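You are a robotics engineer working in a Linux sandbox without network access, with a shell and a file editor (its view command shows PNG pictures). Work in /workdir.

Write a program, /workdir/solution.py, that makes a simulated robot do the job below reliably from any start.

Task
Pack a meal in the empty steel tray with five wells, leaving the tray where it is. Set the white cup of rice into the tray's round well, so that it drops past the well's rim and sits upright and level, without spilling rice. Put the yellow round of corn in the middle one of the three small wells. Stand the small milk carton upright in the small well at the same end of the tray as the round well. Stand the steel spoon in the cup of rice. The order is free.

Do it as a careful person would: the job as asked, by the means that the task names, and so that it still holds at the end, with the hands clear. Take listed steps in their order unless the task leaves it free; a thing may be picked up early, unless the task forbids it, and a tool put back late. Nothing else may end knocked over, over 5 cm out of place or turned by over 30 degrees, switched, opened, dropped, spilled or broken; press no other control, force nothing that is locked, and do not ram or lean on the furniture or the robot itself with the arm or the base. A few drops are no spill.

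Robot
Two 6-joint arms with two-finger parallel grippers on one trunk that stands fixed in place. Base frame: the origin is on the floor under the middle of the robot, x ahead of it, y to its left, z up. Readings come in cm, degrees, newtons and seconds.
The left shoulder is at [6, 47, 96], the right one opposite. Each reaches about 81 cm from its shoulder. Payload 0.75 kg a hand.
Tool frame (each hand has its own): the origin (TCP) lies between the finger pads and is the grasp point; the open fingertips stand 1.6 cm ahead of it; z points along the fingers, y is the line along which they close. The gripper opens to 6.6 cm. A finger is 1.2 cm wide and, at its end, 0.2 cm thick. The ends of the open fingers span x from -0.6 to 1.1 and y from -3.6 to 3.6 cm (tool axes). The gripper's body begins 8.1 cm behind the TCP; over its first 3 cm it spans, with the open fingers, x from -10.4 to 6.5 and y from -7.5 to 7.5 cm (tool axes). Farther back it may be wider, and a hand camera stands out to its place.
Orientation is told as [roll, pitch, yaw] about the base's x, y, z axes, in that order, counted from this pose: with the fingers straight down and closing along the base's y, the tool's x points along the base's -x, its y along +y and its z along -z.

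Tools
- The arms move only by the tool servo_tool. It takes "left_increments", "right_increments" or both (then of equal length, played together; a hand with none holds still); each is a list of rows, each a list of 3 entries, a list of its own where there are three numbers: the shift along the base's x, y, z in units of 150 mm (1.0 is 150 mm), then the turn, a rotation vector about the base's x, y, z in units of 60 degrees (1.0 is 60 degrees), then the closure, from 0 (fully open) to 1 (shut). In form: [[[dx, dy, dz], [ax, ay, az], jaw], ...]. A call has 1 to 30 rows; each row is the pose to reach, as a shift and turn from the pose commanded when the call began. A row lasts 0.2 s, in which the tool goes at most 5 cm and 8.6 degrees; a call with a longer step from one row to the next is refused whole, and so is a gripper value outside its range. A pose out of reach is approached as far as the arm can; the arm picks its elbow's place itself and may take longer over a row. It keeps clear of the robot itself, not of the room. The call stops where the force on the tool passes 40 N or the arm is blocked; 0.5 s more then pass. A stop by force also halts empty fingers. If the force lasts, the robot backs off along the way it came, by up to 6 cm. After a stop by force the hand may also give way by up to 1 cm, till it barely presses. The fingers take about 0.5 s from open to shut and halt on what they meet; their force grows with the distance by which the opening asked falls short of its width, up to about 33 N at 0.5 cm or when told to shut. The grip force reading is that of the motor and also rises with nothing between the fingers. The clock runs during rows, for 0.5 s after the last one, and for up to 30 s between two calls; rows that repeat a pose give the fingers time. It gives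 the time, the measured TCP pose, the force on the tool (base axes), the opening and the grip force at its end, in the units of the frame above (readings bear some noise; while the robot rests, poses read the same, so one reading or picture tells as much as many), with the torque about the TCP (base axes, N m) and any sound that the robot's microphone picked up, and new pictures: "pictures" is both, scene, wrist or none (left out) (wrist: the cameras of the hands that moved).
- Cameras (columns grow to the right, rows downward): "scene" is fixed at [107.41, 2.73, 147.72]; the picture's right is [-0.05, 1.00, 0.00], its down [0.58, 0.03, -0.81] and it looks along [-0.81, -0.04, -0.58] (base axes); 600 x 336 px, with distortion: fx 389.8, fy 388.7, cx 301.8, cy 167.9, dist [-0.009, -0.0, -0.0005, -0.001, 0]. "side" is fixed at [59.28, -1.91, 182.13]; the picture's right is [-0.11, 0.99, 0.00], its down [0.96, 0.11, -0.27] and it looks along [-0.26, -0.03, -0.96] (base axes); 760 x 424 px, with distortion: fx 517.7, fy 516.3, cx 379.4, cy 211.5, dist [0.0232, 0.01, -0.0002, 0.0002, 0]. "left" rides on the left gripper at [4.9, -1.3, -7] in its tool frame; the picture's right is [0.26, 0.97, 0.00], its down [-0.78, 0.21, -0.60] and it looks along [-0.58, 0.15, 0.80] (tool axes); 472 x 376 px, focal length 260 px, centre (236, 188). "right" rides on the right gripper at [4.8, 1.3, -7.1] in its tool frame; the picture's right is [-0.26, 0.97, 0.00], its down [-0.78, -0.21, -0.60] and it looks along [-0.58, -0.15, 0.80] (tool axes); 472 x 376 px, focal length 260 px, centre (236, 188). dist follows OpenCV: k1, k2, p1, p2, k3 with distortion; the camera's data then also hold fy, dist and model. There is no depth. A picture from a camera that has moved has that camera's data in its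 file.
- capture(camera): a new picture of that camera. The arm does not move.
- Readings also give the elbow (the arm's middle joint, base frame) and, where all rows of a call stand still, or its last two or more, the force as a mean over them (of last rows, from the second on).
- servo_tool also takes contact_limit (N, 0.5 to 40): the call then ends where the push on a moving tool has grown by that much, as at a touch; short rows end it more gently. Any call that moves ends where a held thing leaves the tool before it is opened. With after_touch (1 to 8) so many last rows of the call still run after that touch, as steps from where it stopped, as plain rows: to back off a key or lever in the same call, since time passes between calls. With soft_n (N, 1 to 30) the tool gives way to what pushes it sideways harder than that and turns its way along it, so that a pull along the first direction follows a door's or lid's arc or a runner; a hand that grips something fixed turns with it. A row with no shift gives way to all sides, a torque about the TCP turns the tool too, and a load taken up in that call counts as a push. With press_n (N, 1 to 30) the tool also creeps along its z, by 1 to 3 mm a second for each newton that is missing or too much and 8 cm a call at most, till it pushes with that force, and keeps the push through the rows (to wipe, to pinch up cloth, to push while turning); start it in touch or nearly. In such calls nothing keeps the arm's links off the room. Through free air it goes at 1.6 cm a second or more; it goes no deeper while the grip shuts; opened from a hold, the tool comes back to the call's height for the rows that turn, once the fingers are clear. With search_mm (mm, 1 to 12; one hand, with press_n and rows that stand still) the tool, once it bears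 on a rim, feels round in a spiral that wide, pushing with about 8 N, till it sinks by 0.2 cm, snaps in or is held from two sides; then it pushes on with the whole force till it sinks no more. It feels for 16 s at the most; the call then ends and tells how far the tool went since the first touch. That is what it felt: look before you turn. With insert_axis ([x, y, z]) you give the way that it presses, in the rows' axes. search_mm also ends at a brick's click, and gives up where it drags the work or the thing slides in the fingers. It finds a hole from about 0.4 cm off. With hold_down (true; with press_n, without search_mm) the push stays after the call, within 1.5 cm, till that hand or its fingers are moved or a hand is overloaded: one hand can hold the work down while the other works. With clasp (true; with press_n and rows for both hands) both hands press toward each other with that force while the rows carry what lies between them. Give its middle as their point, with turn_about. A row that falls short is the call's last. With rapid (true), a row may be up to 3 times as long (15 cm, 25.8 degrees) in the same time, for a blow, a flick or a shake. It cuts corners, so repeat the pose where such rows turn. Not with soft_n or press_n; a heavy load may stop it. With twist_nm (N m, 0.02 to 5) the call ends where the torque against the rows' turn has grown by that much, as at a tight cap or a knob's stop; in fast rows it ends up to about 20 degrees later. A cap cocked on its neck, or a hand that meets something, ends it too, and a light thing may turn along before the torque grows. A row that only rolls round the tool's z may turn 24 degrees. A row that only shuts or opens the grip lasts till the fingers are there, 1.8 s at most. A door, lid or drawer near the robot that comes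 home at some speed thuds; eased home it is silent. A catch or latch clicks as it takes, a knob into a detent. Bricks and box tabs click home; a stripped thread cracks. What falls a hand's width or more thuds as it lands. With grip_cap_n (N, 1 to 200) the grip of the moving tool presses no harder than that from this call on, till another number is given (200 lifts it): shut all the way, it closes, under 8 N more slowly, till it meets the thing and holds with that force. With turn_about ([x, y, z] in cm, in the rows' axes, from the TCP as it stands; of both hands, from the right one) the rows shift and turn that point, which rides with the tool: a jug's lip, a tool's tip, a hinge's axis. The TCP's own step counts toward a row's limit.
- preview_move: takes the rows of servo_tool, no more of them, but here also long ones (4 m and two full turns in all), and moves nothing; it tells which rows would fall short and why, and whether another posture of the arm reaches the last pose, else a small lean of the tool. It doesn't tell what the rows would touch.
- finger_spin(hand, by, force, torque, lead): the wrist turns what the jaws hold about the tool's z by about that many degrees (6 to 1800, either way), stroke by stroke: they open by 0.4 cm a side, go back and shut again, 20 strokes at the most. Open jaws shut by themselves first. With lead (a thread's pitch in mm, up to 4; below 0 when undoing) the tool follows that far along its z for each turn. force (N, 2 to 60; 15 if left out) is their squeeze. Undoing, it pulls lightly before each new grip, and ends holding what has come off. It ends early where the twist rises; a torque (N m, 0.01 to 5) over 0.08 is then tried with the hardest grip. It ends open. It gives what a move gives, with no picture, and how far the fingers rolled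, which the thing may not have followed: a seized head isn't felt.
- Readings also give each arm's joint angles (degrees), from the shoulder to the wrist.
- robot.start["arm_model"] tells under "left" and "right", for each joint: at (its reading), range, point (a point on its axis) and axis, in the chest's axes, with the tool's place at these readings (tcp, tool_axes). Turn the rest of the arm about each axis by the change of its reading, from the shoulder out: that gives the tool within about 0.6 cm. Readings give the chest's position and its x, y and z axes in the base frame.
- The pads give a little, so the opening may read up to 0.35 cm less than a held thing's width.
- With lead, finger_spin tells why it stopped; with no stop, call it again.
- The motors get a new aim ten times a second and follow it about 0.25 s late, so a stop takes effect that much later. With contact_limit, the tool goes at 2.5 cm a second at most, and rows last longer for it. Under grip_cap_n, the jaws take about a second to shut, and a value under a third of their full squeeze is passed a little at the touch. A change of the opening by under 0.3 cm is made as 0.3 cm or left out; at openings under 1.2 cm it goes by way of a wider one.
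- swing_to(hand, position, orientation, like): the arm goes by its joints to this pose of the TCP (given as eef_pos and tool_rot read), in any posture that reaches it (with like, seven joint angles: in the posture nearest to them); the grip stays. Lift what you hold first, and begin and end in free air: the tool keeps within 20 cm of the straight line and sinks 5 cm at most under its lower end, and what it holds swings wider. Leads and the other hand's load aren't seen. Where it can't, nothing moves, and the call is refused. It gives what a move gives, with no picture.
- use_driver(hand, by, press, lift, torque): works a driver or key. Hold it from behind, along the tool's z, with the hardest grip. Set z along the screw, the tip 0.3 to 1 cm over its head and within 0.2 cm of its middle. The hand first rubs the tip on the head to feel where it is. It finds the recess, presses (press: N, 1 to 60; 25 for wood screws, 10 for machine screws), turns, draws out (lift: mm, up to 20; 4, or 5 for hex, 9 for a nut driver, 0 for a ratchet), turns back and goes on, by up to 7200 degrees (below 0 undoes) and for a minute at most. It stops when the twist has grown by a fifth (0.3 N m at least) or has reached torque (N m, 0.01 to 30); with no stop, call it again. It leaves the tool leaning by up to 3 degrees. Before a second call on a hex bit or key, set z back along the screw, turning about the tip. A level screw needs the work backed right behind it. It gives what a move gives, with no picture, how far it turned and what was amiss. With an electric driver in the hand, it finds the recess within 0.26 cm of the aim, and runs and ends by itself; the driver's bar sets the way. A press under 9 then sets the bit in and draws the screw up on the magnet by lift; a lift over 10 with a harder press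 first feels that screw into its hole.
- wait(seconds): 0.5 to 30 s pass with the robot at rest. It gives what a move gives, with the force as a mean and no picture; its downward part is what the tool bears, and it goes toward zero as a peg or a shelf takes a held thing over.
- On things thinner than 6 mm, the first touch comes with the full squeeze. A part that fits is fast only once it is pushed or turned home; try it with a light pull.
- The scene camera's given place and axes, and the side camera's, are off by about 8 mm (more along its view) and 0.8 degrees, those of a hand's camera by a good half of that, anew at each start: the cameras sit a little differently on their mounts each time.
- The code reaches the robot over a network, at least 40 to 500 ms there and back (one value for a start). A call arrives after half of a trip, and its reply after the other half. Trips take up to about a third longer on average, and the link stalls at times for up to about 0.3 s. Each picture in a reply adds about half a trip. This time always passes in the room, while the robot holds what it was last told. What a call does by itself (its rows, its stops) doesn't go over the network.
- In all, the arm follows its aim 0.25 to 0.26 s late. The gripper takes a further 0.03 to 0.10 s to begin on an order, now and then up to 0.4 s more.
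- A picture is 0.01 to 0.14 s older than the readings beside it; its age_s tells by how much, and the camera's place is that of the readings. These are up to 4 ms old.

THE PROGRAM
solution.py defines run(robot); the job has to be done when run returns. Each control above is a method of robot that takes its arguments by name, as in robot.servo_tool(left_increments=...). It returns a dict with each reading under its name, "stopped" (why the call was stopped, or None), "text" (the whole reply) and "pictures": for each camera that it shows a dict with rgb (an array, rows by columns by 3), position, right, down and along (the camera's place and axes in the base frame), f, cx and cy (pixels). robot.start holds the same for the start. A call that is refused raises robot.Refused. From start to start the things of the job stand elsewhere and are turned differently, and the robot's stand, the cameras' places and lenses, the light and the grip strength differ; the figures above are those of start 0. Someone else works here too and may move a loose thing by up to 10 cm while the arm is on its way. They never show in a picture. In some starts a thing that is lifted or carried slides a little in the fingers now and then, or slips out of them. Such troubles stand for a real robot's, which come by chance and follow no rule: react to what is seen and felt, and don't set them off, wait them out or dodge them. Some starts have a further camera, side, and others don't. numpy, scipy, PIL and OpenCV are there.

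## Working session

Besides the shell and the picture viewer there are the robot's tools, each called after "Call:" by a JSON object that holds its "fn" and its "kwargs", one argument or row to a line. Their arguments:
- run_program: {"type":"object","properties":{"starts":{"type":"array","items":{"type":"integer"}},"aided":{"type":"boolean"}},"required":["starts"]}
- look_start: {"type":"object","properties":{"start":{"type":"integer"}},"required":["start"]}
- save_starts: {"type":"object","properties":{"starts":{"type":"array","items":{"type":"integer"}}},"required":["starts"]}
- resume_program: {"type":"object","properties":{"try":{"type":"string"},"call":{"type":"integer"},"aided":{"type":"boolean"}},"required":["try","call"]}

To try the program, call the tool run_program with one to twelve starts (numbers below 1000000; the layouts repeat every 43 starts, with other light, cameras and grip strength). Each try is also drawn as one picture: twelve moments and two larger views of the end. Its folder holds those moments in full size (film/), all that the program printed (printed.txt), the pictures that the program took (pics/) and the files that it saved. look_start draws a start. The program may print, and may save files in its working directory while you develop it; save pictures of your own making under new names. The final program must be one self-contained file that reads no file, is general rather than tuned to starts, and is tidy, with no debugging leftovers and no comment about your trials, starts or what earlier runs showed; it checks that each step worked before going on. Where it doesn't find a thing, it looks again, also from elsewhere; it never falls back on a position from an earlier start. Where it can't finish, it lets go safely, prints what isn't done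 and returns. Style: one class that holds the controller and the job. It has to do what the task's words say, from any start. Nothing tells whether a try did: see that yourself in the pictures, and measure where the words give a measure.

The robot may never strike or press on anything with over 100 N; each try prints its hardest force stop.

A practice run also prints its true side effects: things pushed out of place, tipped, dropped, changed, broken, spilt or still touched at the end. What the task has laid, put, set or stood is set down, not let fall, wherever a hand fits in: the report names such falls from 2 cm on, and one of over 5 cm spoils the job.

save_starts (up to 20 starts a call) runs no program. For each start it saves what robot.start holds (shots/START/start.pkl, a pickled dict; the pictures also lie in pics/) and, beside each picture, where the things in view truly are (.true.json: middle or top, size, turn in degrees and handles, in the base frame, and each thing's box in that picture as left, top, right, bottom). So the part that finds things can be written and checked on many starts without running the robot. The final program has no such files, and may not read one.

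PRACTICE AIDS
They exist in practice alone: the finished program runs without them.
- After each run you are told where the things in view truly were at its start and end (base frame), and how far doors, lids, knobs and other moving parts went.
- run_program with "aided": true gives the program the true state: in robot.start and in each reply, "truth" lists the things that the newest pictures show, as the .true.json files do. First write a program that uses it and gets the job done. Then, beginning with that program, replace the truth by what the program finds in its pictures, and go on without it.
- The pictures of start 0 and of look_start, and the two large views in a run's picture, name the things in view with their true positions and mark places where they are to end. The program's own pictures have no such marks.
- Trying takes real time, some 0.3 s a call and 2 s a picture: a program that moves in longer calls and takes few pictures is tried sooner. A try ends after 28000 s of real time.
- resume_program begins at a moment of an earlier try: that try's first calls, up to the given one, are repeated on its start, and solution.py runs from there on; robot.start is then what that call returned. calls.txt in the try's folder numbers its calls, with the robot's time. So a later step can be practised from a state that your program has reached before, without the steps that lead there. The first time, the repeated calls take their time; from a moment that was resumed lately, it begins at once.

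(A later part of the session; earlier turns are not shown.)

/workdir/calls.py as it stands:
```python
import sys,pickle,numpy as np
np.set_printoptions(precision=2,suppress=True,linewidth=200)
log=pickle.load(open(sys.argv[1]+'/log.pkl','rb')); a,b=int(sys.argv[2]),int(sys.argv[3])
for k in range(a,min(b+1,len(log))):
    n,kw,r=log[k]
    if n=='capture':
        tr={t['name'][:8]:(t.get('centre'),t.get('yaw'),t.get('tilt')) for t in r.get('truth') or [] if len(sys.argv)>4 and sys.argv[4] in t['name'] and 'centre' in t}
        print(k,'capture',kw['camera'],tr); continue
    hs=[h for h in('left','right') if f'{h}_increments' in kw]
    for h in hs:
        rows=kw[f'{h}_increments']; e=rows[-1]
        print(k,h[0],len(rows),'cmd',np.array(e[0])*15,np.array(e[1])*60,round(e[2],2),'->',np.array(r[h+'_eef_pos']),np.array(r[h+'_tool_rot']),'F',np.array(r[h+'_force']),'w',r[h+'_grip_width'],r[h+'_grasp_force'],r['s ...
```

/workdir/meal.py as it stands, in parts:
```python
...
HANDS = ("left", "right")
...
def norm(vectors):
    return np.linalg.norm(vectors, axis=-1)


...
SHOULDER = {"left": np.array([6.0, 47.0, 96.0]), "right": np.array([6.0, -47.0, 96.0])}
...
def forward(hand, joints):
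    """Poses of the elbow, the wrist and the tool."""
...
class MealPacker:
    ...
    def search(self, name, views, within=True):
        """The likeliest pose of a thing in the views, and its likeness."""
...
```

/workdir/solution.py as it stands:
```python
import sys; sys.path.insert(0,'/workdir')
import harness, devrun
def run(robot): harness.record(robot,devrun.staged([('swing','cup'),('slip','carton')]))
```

Call:
{"fn": "run_program", "kwargs": {
  "starts": [40,33,34,37,39,41],
  "aided": true
}}

```text
start 40: the program ran to its end; ended at 420 s after 217 calls; force stops 0; side effects: portion milk was dropped, not set down; small plain milk carton was let fall 9 cm into its place; picture: runs/044_start40/film.png
truly, at the start (base frame, cm): rice measuring cup middle [35.4, -22.4, 88.5], turned -4.0 degrees; left meal tray round well top [49.7, -4.6, 85.3], turned -90.0 degrees; corn round middle [45.6, 16.2, 86.8], turned -42.0 degrees; left meal tray middle small well top [58.3, 5.4, 85.3], turned -90.0 degrees; small plain milk carton middle [31.4, 12.0, 89.7], turned -28.0 degrees; left meal tray corner well top [49.0, 5.4, 85.3], turned -90.0 degrees; tasting spoon middle [34.5, -1.4, 85.2], turned 25.0 degrees; counter cloth middle [39.4, 31.8, 85.1], its own corners [[49.5, 25.9, 85.1], [49.4, 26.1, 85.3], [29.4, 26.4, 85.2], [29.5, 26.1, 85.1]], 52% lying open; steel meal tray middle [58.3, 0.0, 87.3], turned -90.0 degrees
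truly, at the end (base frame, cm): rice measuring cup middle [49.5, -4.4, 88.9], turned 12.0 degrees; left meal tray round well top [49.3, -4.4, 85.3], turned -90.0 degrees; corn round middle [57.9, 5.5, 87.1], turned -10.0 degrees; left meal tray middle small well top [57.9, 5.6, 85.3], turned -90.0 degrees; small plain milk carton middle [50.0, 6.1, 90.1], turned 40.0 degrees; left meal tray corner well top [48.6, 5.6, 85.3], turned -90.0 degrees; tasting spoon middle [49.8, -1.1, 91.4], turned -104.0 degrees; counter cloth middle [39.4, 31.8, 85.1], its own corners [[49.5, 25.9, 85.1], [49.4, 26.1, 85.3], [29.4, 26.4, 85.2], [29.5, 26.1, 85.1]], 52% lying open; label printer start button middle [58.3, 40.0, 93.2], slid to -0.0 (shut 0.0, open 0.5); cup sealer lever middle [65.2, -45.0, 110.3], turned to -0.0 degrees (shut 0.0, open 63.0); cup sealer switch middle [48.7, -59.5, 89.0], turned to 0.0 degrees (shut 0.0, open 90.0)
truly, parts that move: label printer start button slides from 0 (shut) to 5 (open) mm: -0 at the start, -0 to -0 on the way, -0 at the end; cup sealer lever turns from 0 (shut) to 63 (open) degrees: -0 at the start, -0 to -0 on the way, -0 at the end; cup sealer switch turns from 0 (shut) to 90 (open) degrees: 0 at the start, 0 to 0 on the way, 0 at the end; packing counter third column first drawer slides from 0 (shut) to 432 (open) mm: 0 at the start, 0 to 0 on the way, 0 at the end; sealing film roll turns from 0 (shut) to 360 (open) degrees: 0 at the start, 0 to 0 on the way, 0 at the end

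start 33: the program ran to its end; ended at 458 s after 217 calls; force stops 0; side effects: open tray was pushed out of place; picture: runs/044_start33/film.png
truly, at the start (base frame, cm): rice measuring cup middle [33.8, -22.3, 88.5], turned 31.0 degrees; left meal tray round well top [65.6, 3.8, 85.3], turned 87.0 degrees; corn round middle [42.5, 27.5, 86.8], turned -117.0 degrees; left meal tray middle small well top [56.5, -5.8, 85.3], turned 87.0 degrees; small plain milk carton middle [31.2, 10.7, 89.7], turned -47.0 degrees; left meal tray corner well top [65.8, -6.2, 85.3], turned 87.0 degrees; tasting spoon middle [31.8, -6.3, 85.2], turned 83.0 degrees; cup sealer lever middle [65.2, -35.0, 110.3], turned to -0.0 degrees (shut 0.0, open 63.0); steel meal tray middle [56.8, -0.4, 87.3], turned 87.0 degrees; counter cloth middle [39.3, 41.9, 85.1], its own corners [[49.5, 35.9, 85.1], [49.4, 36.1, 85.3], [29.4, 36.4, 85.2], [29.4, 36.1, 85.1]], 52% lying open; cup sealer switch middle [48.7, -49.5, 89.0], turned to 0.0 degrees (shut 0.0, open 90.0)
truly, at the end (base frame, cm): rice measuring cup middle [50.3, -9.2, 88.5], turned 7.0 degrees; left meal tray round well top [78.9, 8.7, 85.3], turned 65.0 degrees; corn round middle [66.9, 3.1, 87.1], turned -175.0 degrees; left meal tray middle small well top [66.8, 3.3, 85.3], turned 65.0 degrees; small plain milk carton middle [31.2, 10.7, 89.7], turned -47.0 degrees; left meal tray corner well top [75.3, -0.7, 85.3], turned 65.0 degrees; tasting spoon middle [31.8, -6.3, 85.2], turned 83.0 degrees; counter cloth middle [39.3, 41.9, 85.1], its own corners [[49.5, 35.9, 85.1], [49.4, 36.1, 85.3], [29.4, 36.4, 85.2], [29.4, 36.1, 85.1]], 52% lying open; cup sealer switch middle [48.7, -49.5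, 89.0], turned to 0.0 degrees (shut 0.0, open 90.0); cup sealer lever middle [65.2, -35.0, 110.3], turned to -0.0 degrees (shut 0.0, open 63.0); label printer start button middle [58.3, 50.0, 93.2], slid to -0.0 (shut 0.0, open 0.5)
truly, parts that move: cup sealer lever turns from 0 (shut) to 63 (open) degrees: -0 at the start, -0 to -0 on the way, -0 at the end; cup sealer switch turns from 0 (shut) to 90 (open) degrees: 0 at the start, 0 to 0 on the way, 0 at the end; label printer start button slides from 0 (shut) to 5 (open) mm: -0 at the start, -0 to -0 on the way, -0 at the end; packing counter third column first drawer slides from 0 (shut) to 432 (open) mm: 0 at the start, 0 to 0 on the way, 0 at the end; sealing film roll turns from 0 (shut) to 360 (open) degrees: 0 at the start, 0 to 0 on the way, 0 at the end

start 34: the program ran to its end; ended at 530 s after 258 calls; force stops 0; side effects: none; picture: runs/044_start34/film.png
truly, at the start (base frame, cm): rice measuring cup middle [54.5, -18.3, 88.5], turned -51.0 degrees; left meal tray round well top [51.6, 0.4, 85.3], turned -90.0 degrees; corn round middle [47.6, 27.2, 86.8], turned -94.0 degrees; left meal tray middle small well top [60.2, 10.4, 85.3], turned -90.0 degrees; small plain milk carton middle [38.1, 23.4, 89.7], turned 75.0 degrees; left meal tray corner well top [50.9, 10.4, 85.3], turned -90.0 degrees; tasting spoon middle [40.1, 3.2, 85.2], turned -84.0 degrees; cup sealer switch middle [48.7, -54.5, 89.0], turned to 0.0 degrees (shut 0.0, open 90.0); counter cloth middle [39.4, 36.9, 85.1], its own corners [[49.5, 30.9, 85.1], [49.4, 31.1, 85.3], [29.4, 31.4, 85.2], [29.4, 31.1, 85.1]], 52% lying open; steel meal tray middle [60.2, 5.0, 87.3], turned -90.0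 degrees; cup sealer lever middle [65.2, -40.0, 110.3], turned to -0.0 degrees (shut 0.0, open 63.0)
truly, at the end (base frame, cm): rice measuring cup middle [51.4, -0.1, 88.9], turned -36.0 degrees; left meal tray round well top [51.5, 0.3, 85.3], turned -90.0 degrees; corn round middle [60.0, 10.3, 87.1], turned -79.0 degrees; left meal tray middle small well top [60.1, 10.3, 85.3], turned -90.0 degrees; small plain milk carton middle [51.0, 10.1, 90.1], turned 0.0 degrees; tasting spoon middle [47.5, -0.7, 93.4], turned 14.0 degrees; counter cloth middle [39.4, 36.9, 85.1], its own corners [[49.5, 30.9, 85.1], [49.4, 31.1, 85.3], [29.4, 31.4, 85.2], [29.4, 31.1, 85.1]], 52% lying open; label printer start button middle [58.3, 45.0, 93.2], slid to -0.0 (shut 0.0, open 0.5); cup sealer lever middle [65.2, -40.0, 110.3], turned to -0.0 degrees (shut 0.0, open 63.0); cup sealer switch middle [48.7, -54.5, 89.0], turned to 0.0 degrees (shut 0.0, open 90.0)
truly, parts that move: cup sealer switch turns from 0 (shut) to 90 (open) degrees: 0 at the start, 0 to 0 on the way, 0 at the end; cup sealer lever turns from 0 (shut) to 63 (open) degrees: -0 at the start, -0 to -0 on the way, -0 at the end; label printer start button slides from 0 (shut) to 5 (open) mm: -0 at the start, -0 to -0 on the way, -0 at the end; packing counter third column first drawer slides from 0 (shut) to 432 (open) mm: 0 at the start, 0 to 0 on the way, 0 at the end; sealing film roll turns from 0 (shut) to 360 (open) degrees: 0 at the start, 0 to 0 on the way, 0 at the end

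start 37: the program ran to its end; ended at 421 s after 222 calls; force stops 0; side effects: none; picture: runs/044_start37/film.png
truly, at the start (base frame, cm): rice measuring cup middle [45.1, -27.0, 88.5], turned -158.0 degrees; left meal tray round well top [47.6, 7.4, 85.3], turned -172.0 degrees; corn round middle [51.7, 23.5, 86.8], turned -54.0 degrees; left meal tray middle small well top [58.7, 0.3, 85.3], turned -172.0 degrees; small plain milk carton middle [32.6, 8.3, 89.7], turned 18.0 degrees; left meal tray corner well top [57.5, 9.5, 85.3], turned -172.0 degrees; tasting spoon middle [34.2, -12.3, 85.2], turned -93.0 degrees; steel meal tray middle [53.4, -0.5, 87.3], turned -172.0 degrees; cup sealer lever middle [65.2, -35.0, 110.3], turned to -0.0 degrees (shut 0.0, open 63.0); counter cloth middle [39.4, 41.8, 85.1], its own corners [[49.5, 35.9, 85.1], [49.4, 36.1, 85.3], [29.4, 36.4, 85.2], [29.5, 36.1, 85.1]], 52% lying open
truly, at the end (base frame, cm): rice measuring cup middle [47.6, 7.8, 88.9], turned 162.0 degrees; left meal tray round well top [47.6, 7.6, 85.3], turned -172.0 degrees; corn round middle [58.8, 0.4, 87.1], turned -106.0 degrees; left meal tray middle small well top [58.7, 0.5, 85.3], turned -172.0 degrees; small plain milk carton middle [57.3, 9.3, 90.1], turned 103.0 degrees; left meal tray corner well top [57.4, 9.7, 85.3], turned -172.0 degrees; tasting spoon middle [52.1, 8.4, 93.0], turned -174.0 degrees; counter cloth middle [39.4, 41.8, 85.1], its own corners [[49.5, 35.9, 85.1], [49.4, 36.1, 85.3], [29.4, 36.4, 85.2], [29.5, 36.1, 85.1]], 52% lying open; cup sealer switch middle [48.7, -49.5, 89.0], turned to 0.0 degrees (shut 0.0, open 90.0); cup sealer lever middle [65.2, -35.0, 110.3], turned to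 -0.0 degrees (shut 0.0, open 63.0); label printer start button middle [58.3, 50.0, 93.2], slid to -0.0 (shut 0.0, open 0.5)
truly, parts that move: cup sealer lever turns from 0 (shut) to 63 (open) degrees: -0 at the start, -0 to -0 on the way, -0 at the end; label printer start button slides from 0 (shut) to 5 (open) mm: -0 at the start, -0 to -0 on the way, -0 at the end; cup sealer switch turns from 0 (shut) to 90 (open) degrees: 0 at the start, 0 to 0 on the way, 0 at the end; packing counter third column first drawer slides from 0 (shut) to 432 (open) mm: 0 at the start, 0 to 0 on the way, 0 at the end; sealing film roll turns from 0 (shut) to 360 (open) degrees: 0 at the start, 0 to 0 on the way, 0 at the end

start 39: the program ran to its end; ended at 495 s after 217 calls; force stops 0; side effects: portion milk was dropped, not set down; small plain milk carton was let fall 9 cm into its place; picture: runs/044_start39/film.png
truly, at the start (base frame, cm): rice measuring cup middle [42.5, -34.7, 88.5], turned 14.0 degrees; left meal tray round well top [51.1, -14.3, 85.3], turned -91.0 degrees; corn round middle [45.5, 19.8, 86.8], turned 11.0 degrees; left meal tray middle small well top [59.9, -4.5, 85.3], turned -91.0 degrees; small plain milk carton middle [36.0, 5.8, 89.7], turned 53.0 degrees; left meal tray corner well top [50.6, -4.3, 85.3], turned -91.0 degrees; tasting spoon middle [35.8, -11.6, 85.2], turned 146.0 degrees; cup sealer lever middle [65.2, -45.0, 110.3], turned to -0.0 degrees (shut 0.0, open 63.0); counter cloth middle [39.4, 31.8, 85.1], its own corners [[49.5, 25.9, 85.1], [49.4, 26.1, 85.3], [29.4, 26.4, 85.2], [29.5, 26.1, 85.1]], 52% lying open; steel meal tray middle [59.8, -9.9, 87.3], turned -91.0 degrees; cup sealer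 switch middle [48.7, -59.5, 89.0], turned to 0.0 degrees (shut 0.0, open 90.0)
truly, at the end (base frame, cm): rice measuring cup middle [51.4, -14.2, 88.9], turned 7.0 degrees; left meal tray round well top [51.2, -14.3, 85.3], turned -91.0 degrees; corn round middle [59.9, -4.3, 87.1], turned -23.0 degrees; left meal tray middle small well top [59.9, -4.5, 85.3], turned -91.0 degrees; small plain milk carton middle [49.5, -4.1, 90.1], turned 1.0 degrees; left meal tray corner well top [50.6, -4.3, 85.3], turned -91.0 degrees; tasting spoon middle [55.2, -16.6, 93.1], turned 146.0 degrees; counter cloth middle [39.4, 31.8, 85.1], its own corners [[49.5, 25.9, 85.1], [49.4, 26.1, 85.3], [29.4, 26.4, 85.2], [29.5, 26.1, 85.1]], 52% lying open; label printer start button middle [58.3, 40.0, 93.2], slid to -0.0 (shut 0.0, open 0.5); cup sealer lever middle [65.2, -45.0, 110.3], turned to -0.0 degrees (shut 0.0, open 63.0); cup sealer switch middle [48.7, -59.5, 89.0], turned to 0.0 degrees (shut 0.0, open 90.0)
truly, parts that move: cup sealer lever turns from 0 (shut) to 63 (open) degrees: -0 at the start, -0 to -0 on the way, -0 at the end; cup sealer switch turns from 0 (shut) to 90 (open) degrees: 0 at the start, 0 to 0 on the way, 0 at the end; label printer start button slides from 0 (shut) to 5 (open) mm: -0 at the start, -0 to -0 on the way, -0 at the end; packing counter third column first drawer slides from 0 (shut) to 432 (open) mm: 0 at the start, 0 to 0 on the way, 0 at the end; sealing film roll turns from 0 (shut) to 360 (open) degrees: 0 at the start, 0 to 0 on the way, 0 at the end

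start 41: the program ran to its end; ended at 464 s after 235 calls; force stops 0; side effects: none; picture: runs/044_start41/film.png
truly, at the start (base frame, cm): rice measuring cup middle [45.3, -34.0, 88.5], turned 91.0 degrees; left meal tray round well top [57.7, 0.0, 85.3], turned 132.0 degrees; corn round middle [47.3, 17.1, 86.8], turned -114.0 degrees; left meal tray middle small well top [57.9, -13.2, 85.3], turned 132.0 degrees; small plain milk carton middle [32.0, 12.1, 89.7], turned -14.0 degrees; left meal tray corner well top [64.8, -7.0, 85.3], turned 132.0 degrees; tasting spoon middle [32.1, -5.4, 85.2], turned 90.0 degrees; counter cloth middle [39.4, 31.9, 85.1], its own corners [[49.5, 25.9, 85.1], [49.4, 26.1, 85.3], [29.4, 26.4, 85.2], [29.4, 26.1, 85.1]], 52% lying open; steel meal tray middle [54.3, -9.2, 87.3], turned 132.0 degrees
truly, at the end (base frame, cm): rice measuring cup middle [57.8, 0.2, 88.9], turned 43.0 degrees; left meal tray round well top [58.0, -0.1, 85.3], turned 131.0 degrees; corn round middle [57.8, -13.4, 87.1], turned -169.0 degrees; left meal tray middle small well top [58.1, -13.2, 85.3], turned 131.0 degrees; small plain milk carton middle [65.1, -7.8, 90.1], turned -49.0 degrees; left meal tray corner well top [65.1, -7.1, 85.3], turned 131.0 degrees; tasting spoon middle [53.8, 0.1, 93.2], turned 0.0 degrees; counter cloth middle [39.4, 31.9, 85.1], its own corners [[49.5, 25.9, 85.1], [49.4, 26.1, 85.3], [29.4, 26.4, 85.2], [29.4, 26.1, 85.1]], 52% lying open; label printer start button middle [58.3, 40.0, 93.2], slid to -0.0 (shut 0.0, open 0.5); cup sealer lever middle [65.2, -45.0, 110.3], turned to -0.0 degrees (shut 0.0, open 63.0); cup sealer switch middle [48.7, -59.5, 89.0], turned to 0.0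 degrees (shut 0.0, open 90.0); steel meal tray middle [54.5, -9.2, 87.3], turned 131.0 degrees
truly, parts that move: cup sealer lever turns from 0 (shut) to 63 (open) degrees: -0 at the start, -0 to -0 on the way, -0 at the end; cup sealer switch turns from 0 (shut) to 90 (open) degrees: 0 at the start, 0 to 0 on the way, 0 at the end; label printer start button slides from 0 (shut) to 5 (open) mm: -0 at the start, -0 to -0 on the way, -0 at the end; packing counter third column first drawer slides from 0 (shut) to 432 (open) mm: 0 at the start, 0 to 0 on the way, 0 at the end; sealing film roll turns from 0 (shut) to 360 (open) degrees: 0 at the start, 0 to 0 on the way, 0 at the end
```

```bash
cd /workdir; cp final_solution.py solution.py; for r in 40 34 37 39 41; do echo == $r; grep -h "SWING\|FELL\|Setback\|plan cup\|plan carton\|Not done\|doubt" runs/044_start$r/out.txt | grep -v "put plan" | cut -c1-130; done; echo == 33;  sed -n '/plan cup/,$p' runs/044_start33/out.txt | grep -v rival | cut -c1-170 | head -50
```

```text
== 40
[63 t128] plan cup right m1.00 pick[ 40.   -23.87  91.18] t25 put[53.27 -6.68 91.44] t25 e0 
SWING 0 50.65356064195537 0 0.0 23.0
Setback: the cup is not in the right hand.
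[89 t178] plan cup right m1.00 pick[ 37.61 -17.33  91.15] t26 put[46.89 -0.34 91.44] t25 e0 
Setback: the right arm stopped in row 4 (right hand): the held thing left the tool.
[114 t223] plan cup right m1.00 pick[35.62 -5.7  91.16] t25 put[46.93 -0.26 91.44] t25 e0 
[148 t278] plan carton left m1.00 pick[31.68 13.06 92.81] t25 put[48.93  6.73 93.04] t25 e0 
FELL carton [ 47.1    8.35 102.36] [50.0, 6.1, 90.1] 0
Setback: the left arm the held thing left the tool (staged).
== 34
[63 t126] plan cup right m1.00 pick[ 49.71 -19.08  91.63] t35 put[46.81 -0.25 91.82] t35 e0 
SWING 0 44.02026619119695 0 0.0 24.6
Setback: the cup is not in the right hand.
[89 t178] plan cup right m1.00 pick[ 50.87 -22.33  91.75] t36 put[50.63 -4.1  91.82] t35 e0 
[126 t235] plan carton left m1.00 pick[37.18 23.51 92.79] t15 put[50.08 10.28 93.14] t15 e0 
FELL carton [ 43.12  17.86 103.18] [41.8, 25.5, 87.0] 90
Setback: the left arm the held thing left the tool (staged).
[155 t290] doubt carton [41.43 25.51 86.96] y-168 t90 TRUE d[-0.37  0.01 -0.04] y6 t90 0.28
[157 t298] doubt carton [41.47 25.51 86.93] y-171 t90 TRUE d[-0.33  0.01 -0.07] y6 t90 0.32
[159 t306] doubt carton [41.47 25.5  86.87] y178 t90 TRUE d[-0.33 -0.   -0.13] y6 t90 0.35
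[188 t380] plan carton left m1.00 pick[40.03 27.69 87.6 ] t50 put[49.71 10.11 92.86] t40 e0 
== 37
[62 t127] plan cup right m1.00 pick[ 40.08 -27.77  91.56] t35 put[42.76  7.23 91.82] t35 e0 
SWING 0 46.90612547287994 0 0.0 24.9
Setback: the cup is not in the right hand.
[87 t176] plan cup right m1.00 pick[ 39.25 -28.6   91.8 ] t32 put[42.78  7.28 91.82] t35 e0 
[120 t228] plan carton left m1.00 pick[31.57  8.15 92.53] t40 put[56.64  9.37 92.86] t40 e0 
FELL carton [ 37.62  18.26 104.11] [29.8, 18.6, 87.0] 90
Setback: the left arm the held thing left the tool (staged).
[149 t282] plan carton left m1.00 pick[26.97 18.97 87.66] t45 put[57.15 10.22 92.8 ] t45 e0 
== 39
[93 t213] plan cup right m1.00 pick[ 39.92 -37.75  91.35] t0 put[ 48.59 -17.13  91.65] t0 e0 
SWING 0 33.18382159318937 0 0.0 25.2
Setback: the cup is not in the right hand.
[117 t270] plan cup right m1.00 pick[ 39.5  -39.18  91.43] t1 put[ 49.   -17.56  91.65] t0 e0 
[150 t332] plan carton right m1.00 pick[36.05  5.18 92.48] t45 put[50.7  -4.18 92.8 ] t45 e0 
FELL carton [ 49.73  -3.97 101.  ] [49.5, -4.1, 90.1] 0
Setback: the right arm the held thing left the tool (staged).
== 41
[95 t187] plan cup right m0.76 pick[ 41.17 -33.27  91.9 ] t40 put[54.32  2.34 92.18] t40 e0 
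SWING 0 54.413311113308445 0 0.0 19.8
Setback: the cup is not in the right hand.
[121 t246] plan cup right m0.76 pick[ 40.17 -35.19  92.07] t37 put[53.76  1.21 92.18] t40 e0 
[156 t318] plan carton right m1.00 pick[32.01 11.37 92.46] t50 put[64.95 -7.57 92.73] t50 e0 
FELL carton [ 52.19   1.43 101.15] [51.9, 1.0, 97.2] 2
Setback: the right arm the held thing left the tool (staged).
== 33
[92 t171] plan cup left m0.01 pick[ 36.34 -18.71  91.48] t50 put[65.06  8.17 91.63] t50 e0 
[97 t197] believe cup [ 33.66 -22.01  88.74] y-0 t0 TRUE d[-0.14  0.29  0.24] y31 t0 0.71
[101 t202] believe cup [ 33.72 -22.06  88.74] y-0 t0 TRUE d[-0.08  0.24  0.24] y31 t0 0.69
[106 t209] at grip cup [ 0.07 -0.15  0.16 -0.6   0.02  0.05]
[107 t211] shut cup 1.69 20.90
SWING 0 45.19733667408387 0 0.0 16.1
Setback: the cup is not in the left hand.
[121 t233] believe cup [ 33.76 -20.24  88.65] y-0 t1 TRUE d[-0.14 -0.04  0.15] y26 t0 0.66
[121 t233] plan cup left m0.06 pick[ 29.22 -19.48  90.98] t45 put[61.82  1.29 91.2 ] t45 e0 
[124 t255] believe cup [ 33.84 -19.92  88.77] y-0 t1 TRUE d[-0.06  0.28  0.27] y26 t0 0.63
[128 t260] believe cup [ 33.83 -20.    88.74] y-0 t1 TRUE d[-0.07  0.2   0.24] y26 t0 0.56
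[134 t268] at grip cup [-0.04 -0.13  0.2  -0.45 -0.01  0.27]
[135 t270] shut cup 1.83 21.60
[139 t272] load cup [ 32.93 -18.74  92.91] y0 t8 TRUE d[-0.17  0.26  0.31] y26 t10 0.64 [ 0.16  0.75  0.5  -4.82  6.37 -5.15] 1.62
[139 t272] inward cup [4 2 0] -1.00 3.00 1.33
[143 t281] tray anew tray [69.08  7.78 87.3 ] y65 t0 TRUE d[-0.02 -0.42 -0.  ] y65 t0 [ 12.24   8.23   0.    -0.     0.   -22.47]
[144 t281] load cup [63.11  3.03 93.95] y21 t26 TRUE d[-0.09 -0.07  0.35] y45 t28 0.41 [ -0.95   3.69   2.27 -23.24  -0.75 -14.17] 1.82
[144 t281] put plan cup left m-1.00 pick[59.78  3.25 99.29] t44 put[73.7   7.63 92.4 ] t51 e0 
Setback: the cup can't be set down as it is held.
[149 t290] load cup [ 52.27 -10.23  94.08] y-1 t5 TRUE d[-0.03 -0.03  0.18] y17 t8 0.61 [ 0.88 -0.86  0.62  4.29  5.92  2.53] 1.81
[149 t290] put plan cup left m1.00 pick[46.84 -8.6  97.28] t49 put[46.8  -8.69 92.19] t44 e0 RELAY
[155 t302] at put cup [ 0.12 -0.03  0.21 -0.23 -0.69 -0.31] 6.40
[164 t313] believe corn [66.7   3.   87.33] y-55 t0 TRUE d[-0.2  -0.1   0.23] y-175 t0 0.61
[164 t313] believe cup [50.1  -9.2  88.83] y-0 t0 TRUE d[-0.2  -0.    0.33] y7 t0 0.63
Setback: there is no safe way to move the cup or the carton.
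[173 t344] believe cup [50.17 -9.42 88.66] y-0 t1 TRUE d[-0.13 -0.22  0.16] y7 t0 0.61
[180 t356] believe carton [31.01 10.55 89.71] y133 t0 TRUE d[-0.19 -0.15  0.01] y-47 t0 0.54
Setback: there is no safe way to move the cup or the carton.
[189 t387] believe cup [50.19 -9.48 88.64] y-0 t1 TRUE d[-0.11 -0.28  0.14] y7 t0 0.61
[196 t400] believe carton [31.02 10.53 89.68] y133 t1 TRUE d[-0.18 -0.17 -0.02] y-47 t0 0.54
Setback: there is no safe way to move the cup or the carton.
[205 t428] believe carton [31.04 10.52 89.65] y133 t0 TRUE d[-0.16 -0.18 -0.05] y-47 t0 0.56
Setback: there is no safe way to move the carton.
[214 t445] believe carton [31.06 10.52 89.63] y133 t1 TRUE d[-0.14 -0.18 -0.07] y-47 t0 0.55
Setback: there is no safe way to move the carton.
Not done: the cup, the carton, the spoon.
cpu 139 t 457.8
```

View /workdir/runs/044_start33/film.png

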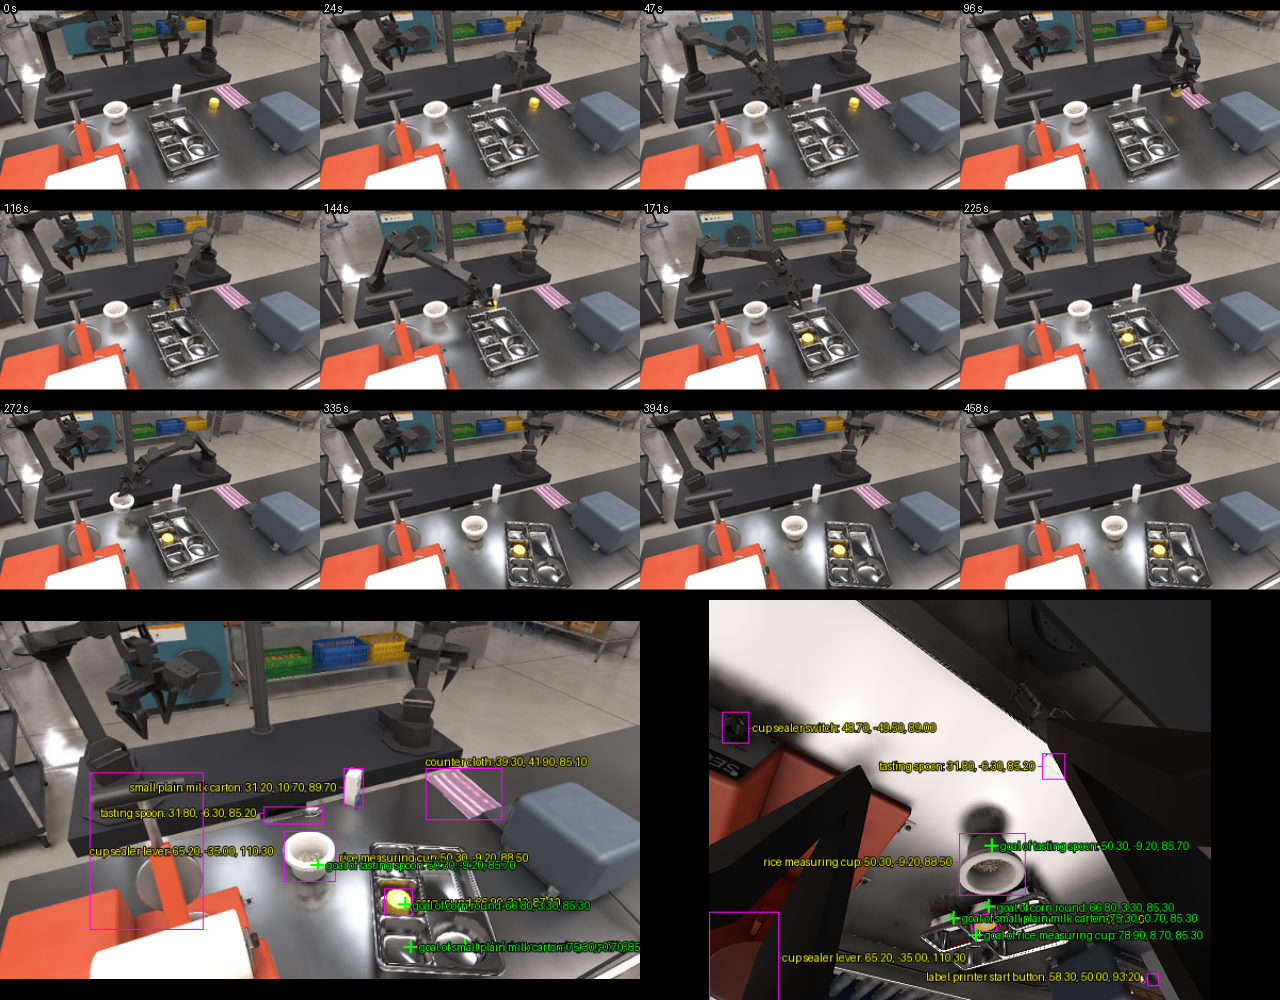

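```bash
cd /workdir; python calls.py runs/044_start33 135 145 | cut -c1-200; python - <<'E'
import pickle,numpy as np
np.set_printoptions(precision=1,suppress=True,linewidth=200)
log=pickle.load(open('runs/044_start33/log.pkl','rb'))
for k in (135,136,140,141):
    n,kw,r=log[k]
    if n!='servo_tool': continue
    print(k,r['left_joint angles'],r['text'][:300].replace('\n',' '))
    if k>=140: print(np.array([np.array(x[0])*15 for x in kw['left_increments']]).T)
E
sed -n '1,/plan cup/p' runs/044_start33/out.txt | grep "plan\|believe" | cut -c1-150 | head -8
```

```text
135 l 3 cmd [0. 0. 0.] [0. 0. 0.] 1.0 -> [ 29.52 -19.24  91.21] [-0.4 45.7 90.4] F [-4.7  8.4  4.4] w 1.83 21.6  
136 l 10 cmd [-0.47  1.07  9.  ] [0. 0. 0.] 1.0 -> [ 28.98 -18.13  95.85] [ 2.1 42.  92.1] F [ -0.6   0.3 -10.3] w 1.62 20.8  
137 capture scene {}
138 capture side {}
139 capture left {}
140 l 8 cmd [ 3.86  2.29 -4.05] [4.48 1.19 0.83] 1.0 -> [ 32.68 -16.01  95.71] [ 1.9 40.5 92.5] F [  9.4 -17.8   7.4] w 1.79 20.4  
141 l 25 cmd [27.3  19.58  2.22] [-0.25 -8.39 26.28] 1.0 -> [59.96  3.43 99.3 ] [-10.2  43.6 110.6] F [ 2.7 -2.3  9.8] w 1.82 21.2  
142 capture scene {}
143 capture side {}
144 capture left {}
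145 l 6 cmd [-1.09  0.78  3.71] [-0.  0.  0.] 1.0 -> [58.97  4.05 99.12] [ -8.  41. 112.] F [ 27.6 -20.1   2.2] w 1.81 21.1  
135 [65.8, 51.9, 0.0, 47.0, 25.6, 40.7, 142.9] t: 269.8 left_eef_pos: [29.52, -19.24, 91.21] left_tool_rot: [-0.4, 45.7, 90.4] left_force: [-4.7, 8.4, 4.4] left_mean force: [-3.93, 8.18, 4.39] left_ft_torque: [0.05, -0.36, 0.17] left_grip_width: 1.83 left_grasp_force: 21.6 left_joint angles: [65.8, 51.9, 0.0, 47.0, 25.6, 40.7, 142.9] left_elbow:
136 [65.8, 49.7, 0.0, 40.6, 21.1, 52.3, 149.7] t: 272.3 left_eef_pos: [28.98, -18.13, 95.85] left_tool_rot: [2.1, 42.0, 92.1] left_force: [-0.6, 0.3, -10.3] left_ft_torque: [-0.34, 0.01, 0.08] left_grip_width: 1.62 left_grasp_force: 20.8 left_joint angles: [65.8, 49.7, 0.0, 40.6, 21.1, 52.3, 149.7] left_elbow: [16.9, 22.6, 110.92] right_eef_pos:
140 [61.9, 49.7, 0.0, 40.3, 22.2, 55.1, 146.6] t: 275.4 left_eef_pos: [32.68, -16.01, 95.71] left_tool_rot: [1.9, 40.5, 92.5] left_force: [9.4, -17.8, 7.4] left_ft_torque: [0.3, 0.0, -0.14] left_grip_width: 1.79 left_grasp_force: 20.4 left_joint angles: [61.9, 49.7, 0.0, 40.3, 22.2, 55.1, 146.6] left_elbow: [18.62, 23.39, 110.89] right_eef_pos: 
[[-0.  -0.1  0.3  1.8  3.3  3.9  3.9  3.9]
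 [ 0.1  0.2  0.5  1.3  2.   2.3  2.3  2.3]
 [-0.5 -1.5 -2.9 -2.9 -2.9 -3.5 -4.  -4. ]]
141 [35.0, 47.0, 0.0, 40.2, 17.8, 51.3, 143.7] t: 281.1 left_eef_pos: [59.96, 3.43, 99.3] left_tool_rot: [-10.2, 43.6, 110.6] left_force: [2.7, -2.3, 9.8] left_ft_torque: [0.31, 0.11, -0.1] left_grip_width: 1.82 left_grasp_force: 21.2 left_joint angles: [35.0, 47.0, 0.0, 40.2, 17.8, 51.3, 143.7] left_elbow: [27.3, 32.1, 112.1] right_eef_pos: [27
[[-0.1 -0.3 -0.6 -0.9  0.7  2.4  4.   5.6  7.2  8.8 10.4 12.  13.6 15.2 16.8 18.4 20.  21.5 23.1 24.6 26.2 27.  27.2 27.3 27.3]
 [ 0.1  0.4  0.8  1.3  2.3  3.3  4.3  5.3  6.4  7.4  8.5  9.5 10.6 11.7 12.8 13.9 15.  16.1 17.2 18.3 19.5 19.8 19.7 19.6 19.6]
 [ 0.6  1.9  3.7  5.5  5.4  5.4  5.3  5.3  5.3  5.3  5.3  5.3  5.3  5.3  5.3  5.3  5.3  5.3  5.3  5.4  5.3  4.1  2.8  2.2  2.2]]
[28 t59] believe corn [42.37 27.33 86.75] y-1 t0 TRUE d[-0.13 -0.17 -0.05] y-117 t0 0.65
[28 t59] believe cup [ 33.71 -22.45  88.65] y-0 t0 TRUE d[-0.09 -0.15  0.15] y31 t0 0.69
[28 t59] believe carton [31.06 10.51 89.73] y133 t0 TRUE d[-0.14 -0.19  0.03] y-47 t0 0.59
[28 t59] believe spoon [31.61 -6.57 85.36] y83 t0 TRUE d[-0.19 -0.27  0.16] y83 t3 0.54
[28 t59] plan corn left m1.00 pick[42.88 27.32 88.29] t15 put[36.51  6.   88.34] t15 e0 RELAY
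[30 t82] believe corn [42.5  27.45 86.92] y-1 t0 TRUE d[ 0.   -0.05  0.12] y-117 t0 0.55
[33 t86] believe corn [42.44 27.46 86.94] y-1 t0 TRUE d[-0.06 -0.04  0.14] y-117 t0 0.55
[45 t102] put plan corn left m1.00 pick[36.43  6.26 95.8 ] t14 put[36.44  6.06 88.23] t15 e0 RELAY
```

```bash
cd /workdir; cat > t84.py <<'E'
import glob,pickle,numpy as np,collections,re
from meal import *
D=collections.defaultdict(list)
for f in sorted(glob.glob('runs/03[1-5]*/log.pkl')):
    log=pickle.load(open(f,'rb')); last=log[0][2]
    for n,kw,r in log[1:]:
        if n!='servo_tool': continue
        for h in HANDS:
            if h+'_increments' in kw:
                e=kw[h+'_increments'][-1]; d=np.array(e[0])*15
                if abs(d[2]-9)<0.01 and not r['stopped'] and e[2]==1.0:
                    q=np.delete(np.array(r[h+'_joint angles']),2); w=forward(h,q)[1][:3,3]-SHOULDER[h]
                    reach=norm((np.array(r[h+'_eef_pos'])-SHOULDER[h])[:2]); wd=r[h+'_grip_width']
                    D['cup' if 1.3<wd<2 else 'other',int(reach//5*5)].append(9-(r[h+'_eef_pos'][2]-last[h+'_eef_pos'][2]))
        last=r
for k in sorted(D): print(k,len(D[k]),np.round(np.percentile(D[k],[10,50,90,100]),1))
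for f in sorted(glob.glob('runs/03[0-5]*/out.txt')):
    for l in open(f):
        m=re.search(r'\] plan (\w+) (\w+) m(\S+)',l)
        if m and float(m[3])<0.55: print(f[5:-8],l.strip()[:120])
E
python t84.py
```

```text
('cup', 30) 8 [1.1 1.3 1.5 1.6]
('cup', 35) 8 [1.2 1.6 2.  2.1]
('cup', 40) 11 [1.7 1.9 2.1 2.1]
('cup', 45) 7 [1.9 2.1 2.5 2.6]
('cup', 50) 4 [0.7 2.1 2.4 2.6]
('cup', 55) 2 [2.3 2.4 2.5 2.5]
('cup', 60) 1 [3.4 3.4 3.4 3.4]
('cup', 65) 3 [2.8 3.3 3.4 3.5]
('other', 30) 4 [1.2 1.4 1.5 1.5]
('other', 35) 13 [1.3 1.5 2.1 2.2]
('other', 40) 15 [1.3 1.8 2.  2. ]
('other', 45) 34 [1.9 2.2 2.5 2.7]
('other', 50) 23 [1.9 2.3 2.9 3.3]
('other', 55) 13 [1.7 2.6 2.6 2.7]
('other', 60) 11 [1.5 3.1 3.5 3.5]
('other', 65) 10 [2.9 3.1 3.6 4. ]
('other', 70) 1 [4.1 4.1 4.1 4.1]
031_start182 [97 t194] plan cup right m0.06 pick[ 34.53 -35.66  91.07] t45 put[ 66.45 -10.86  91.19] t45 e0
031_start182 [168 t338] plan spoon right m0.34 pick[35.31 -7.29 86.52] t15 put[ 63.28 -12.15  97.88] t95 e0.0
```

```bash
cd /workdir && ls && wc -l src/*.py && cat build.sh && cat ed.py && cat devrun.py
```

```text
__pycache__
build.sh
calls.py
cam.py
cap.py
crops.py
dev_wrapper.py
devrun.py
dv.py
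e.py
e1.py
e2.py
ed.py
err.pkl
final.py
final_solution.py
fit.py
harness.py
lib.py
m2.py
meal.py
mont.py
mount.pkl
moves.py
pics
pm.py
probe.py
rep.py
runs
shots
show.sh
sil.py
sol_dev.py
solution.py
src
src_036
start0
summ.py
t1.py
t10.py
t11.py
t12.py
t13.py
t14.py
t15.py
t16.py
t17.py
t18.py
t19.py
t2.py
t20.py
t21.py
t22.py
t23.py
t24.py
t25.py
t26.py
t27.py
t28.py
t29.py
t3.py
t30.py
t31.py
t32.py
t33.py
t34.py
t35.py
t36.py
t37.py
t38.py
t39.py
t4.py
t40.py
t41.py
t42.py
t43.py
t44.py
t5.py
t50.py
t51.py
t52.py
t53.py
t54.py
t55.py
t56.py
t57.py
t58.py
t59.py
t6.py
t60.py
t61.py
t62.py
t63.py
t64.py
t65.py
t66.py
t67.py
t68.py
t69.py
t7.py
t70.py
t71.py
t72.py
t73.py
t8.py
t80.py
t81.py
t82.py
t83.py
t84.py
t9.py
track.py
v
  226 src/1_geometry.py
  154 src/2_shapes.py
  217 src/3_pictures.py
  389 src/4_control.py
  216 src/5_job.py
  161 src/6_plan.py
  309 src/7_act.py
 1672 total
cd /workdir; cat src/*.py > meal.py
def sub(f,a,b):
    s=open('/workdir/src/'+f).read(); assert s.count(a)==1,(f,a,s.count(a)); open('/workdir/src/'+f,'w').write(s.replace(a,b))
"""development: the program with a log"""
import meal, harness, time, sys, pickle, numpy as np
from meal import *
np.set_printoptions(precision=2,suppress=True,linewidth=170)
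KEY={'cup':'rice measuring cup','corn':'corn round','carton':'small plain milk carton','spoon':'tasting spoon','tray':'steel meal tray'}
def fmt(m,name,x):
    if isinstance(x,Record):
        return f"{x.hand} m{x.margin:.2f} pick{x.pick[:3,3]} t{angle_from_up(-x.pick[:3,2]):.0f} put{x.put[:3,3]} t{angle_from_up(-x.put[:3,2]):.0f} e{x.early} {'RELAY' if x.spot is not None else ''}"
    if isinstance(x,np.ndarray) and x.shape==(4,4):
        c=carry(x,np.array([[0,0,{'cup':3.5,'corn':1.8,'carton':4.75,'spoon':0.3,'tray':2.3}[name]]]))[0]
        s=f"{c} y{yaw_of(x):.0f} t{angle_from_up(x[:3,2]):.0f}"
        t=m.robot.truth.get(KEY[name])
        if t: s+=f" TRUE d{c-t['centre']} y{t['yaw']:.0f} t{t.get('tilt')}"
        return s
    if isinstance(x,(float,np.floating)): return f'{x:.2f}'
    return str(x)
class Logged(MealPacker):
    def log(s,tag,name,*what):
        print(f"[{getattr(s.robot,'k',None) if isinstance(s.robot,harness.Replay) else len(s.robot.log)-1} t{s.readings['t']:.0f}]",tag,name,*[fmt(s,name,x) for x in what],flush=True)
    out=None
    def dump(s,kind,name,pose,views,**kw):
        if s.out is None: s.out=[]
        s.out.append(dict(kind=kind,k=s.robot.k if isinstance(s.robot,harness.Replay) else len(s.robot.log)-1,name=name,pose=pose,poses=dict(s.poses),station=s.station,views=[slim(v) for v in views],truth=s.robot.truth.get(KEY[name]),
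            all_truth=dict(s.robot.truth),tools={h:s.tool(h) for h in HANDS},held=dict(s.held),**kw))
    def fit_thing(s,name,guess,views,spread):
        f=super().fit_thing(name,guess,views,spread)
        if sys._getframe(1).f_code.co_name=='adjust': s.dump('adjust',name,f[0],views,prior=guess)
        return f
    def fit_settled(s,name,views):
        f=super().fit_settled(name,views); s.dump('settled',name,f[0],views); return f
    def fit_load(s,n,tool,pose,views):
        f=super().fit_load(n,tool,pose,views); s.dump("load",n,f[0],views,prior=pose,tool=tool,lik=f[1]); return f
    def search(s,name,views,within=True):
        f=super().search(name,views,within)
        if within is True: s.dump('search',name,f[0],views)
        return f
def slim(v):
    if not hasattr(v,'png'): v.png=cv2.imencode('.png',(v.rgb*255+.5).astype(np.uint8))[1]
    return dict(name=v.name,rgb=v.png,pose=v.pose,focal=v.focal,centre=v.centre,lens=v.lens,free=np.packbits(v.free>0.5))
def finish(m):
    t=time.process_time()
    try: m.pack()
    finally: pickle.dump(m.out,open('looks.pkl','wb'))
    print('cpu',round(time.process_time()-t),'t',m.readings['t'])
def job(r): finish(Logged(r))

class Fooled(Logged):
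    """believes things elsewhere, as if someone had moved them"""
    done=None; modes=()
    def fool(s,name):
        rng=np.random.default_rng(int(abs(s.poses[name][0,3])*1000))
        for _ in range(100):
            a=rng.uniform(0,6.28); d=rng.uniform(3,10); p=stepped(s.poses[name],(d*np.cos(a),d*np.sin(a),0,0,0,rng.uniform(-20,20)))
            pts=carry(p,hull_points(name))
            if s.distance(pts,(name,'counter')).min()>2 and p[0,3]>s.station[0]+COUNTER_FRONT+2:
                print('FOOL',name,step_between(s.poses[name],p)); s.poses[name]=p; return
    def choose_plan(s,names):
        s.done=s.done or set()
        if 'move' in s.modes and names[0] not in s.done: s.done.add(names[0]); s.fool(names[0])
        return super().choose_plan(names)
    def hover(s,hand,spot):
        name=s.held[hand][0]
        if 'tray' in s.modes and spot is None and ('tray',name) not in s.done:
            s.done.add(('tray',name)); T=s.poses['tray']; rng=np.random.default_rng(int(T[0,3]*1000))
            a=rng.uniform(1.5,4.7); d=rng.uniform(2,8); N=stepped(T,(d*np.cos(a),d*np.sin(a),0,0,0,rng.uniform(-15,15))); D=N@inverse(T)
            print('FOOL tray',step_between(T,N))
            for n in [n for n in THINGS if s.in_place(n)]+['tray']: s.poses[n]=D@s.poses[n]
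            s.tray_found_at=D@s.tray_found_at
        if 'drop' in s.modes and name in ('corn','carton') and ('drop',name) not in s.done:
            s.done.add(('drop',name)); tool=s.tool(hand); best=None
            for sign in (1,-1):
                a=sign*(60 if name=='corn' else 45)
                goal=lifted(stepped(tool,(0,0,0,*(a*tool[:3,1]))),-2.5 if name=='corn' else -3.5)
                sc=min(joints_for(hand,goal[None])[1][0],s.body_room(hand,goal[None])[0])
                if best is None or sc>best[0]: best=sc,goal
            print('DROP',name,best[0])
            if best[0]>0.5:
                s.creep(hand,best[1]); s.grip(hand,OPENING); raise Setback('dropped on purpose')
        return super().hover(hand,spot)
def fooled(modes):
    def job(r):
        m=Fooled(r); m.modes=modes; finish(m)
    return job

class Staged(Logged):
    """lets things swing or slip on purpose"""
    modes=(); done=None; cut=None
    def once(s,key):
        s.done=s.done or set()
        if key in s.done or key not in s.modes: return False
        s.done.add(key); return True
    def rng(s): return np.random.default_rng(int(abs(s.poses['tray'][0,3])*1000)+len(s.done))
    def true(s,name):
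        s.robot.capture(camera='side' if 'side' in s.fixed_cameras else 'scene'); return s.robot.truth.get(KEY[name],{})
    def look_at_load(s,hand):
        name=s.held[hand][0]
        if s.once(('swing',name)):
            want=s.rng().uniform(25,55); w=s.width(hand)
            for k in range(8):
                c=1-(w+0.3+0.08*k)/6.6
                s.readings.update(s.robot.servo_tool(**{hand+'_increments':[[[0,0,0],[0,0,0],c],[[0,0,0],[0,0,0],1.0]]},grip_cap_n=200))
                t=s.true(name); print('SWING',k,want,t.get('tilt'),s.width(hand),s.readings[hand+'_grasp_force'])
                if t.get('tilt',99)>want or s.width(hand)<0.5: break
        return super().look_at_load(hand)
    def hover(s,hand,spot):
        name=s.held[hand][0]
        if spot is None and s.once(('slip',name)): s.cut=s.rng().uniform(0.15,0.9)
        return super().hover(hand,spot)
    def servo(s,hand,aims,**o):
        if s.cut and hand in s.held:
            n=max(2,int(len(aims)*s.cut)); n=min(n,len(aims)); print('SLIP at',s.cut); s.cut=None
            super().servo(hand,aims[:n]); c=s.closure[hand]
            s.grip(hand,s.width(hand)+1.3); s.closure[hand]=1.0; super().servo(hand,np.array([s.aim[hand]]*3))
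            t=s.true(s.held[hand][0]); print('FELL',s.held[hand][0],s.tool(hand)[:3,3],t.get('centre'),t.get('tilt'))
            return 'the held thing left the tool (staged)'
        return super().servo(hand,aims,**o)
def staged(modes):
    def job(r):
        m=Staged(r); m.modes=modes; finish(m)
    return job
```

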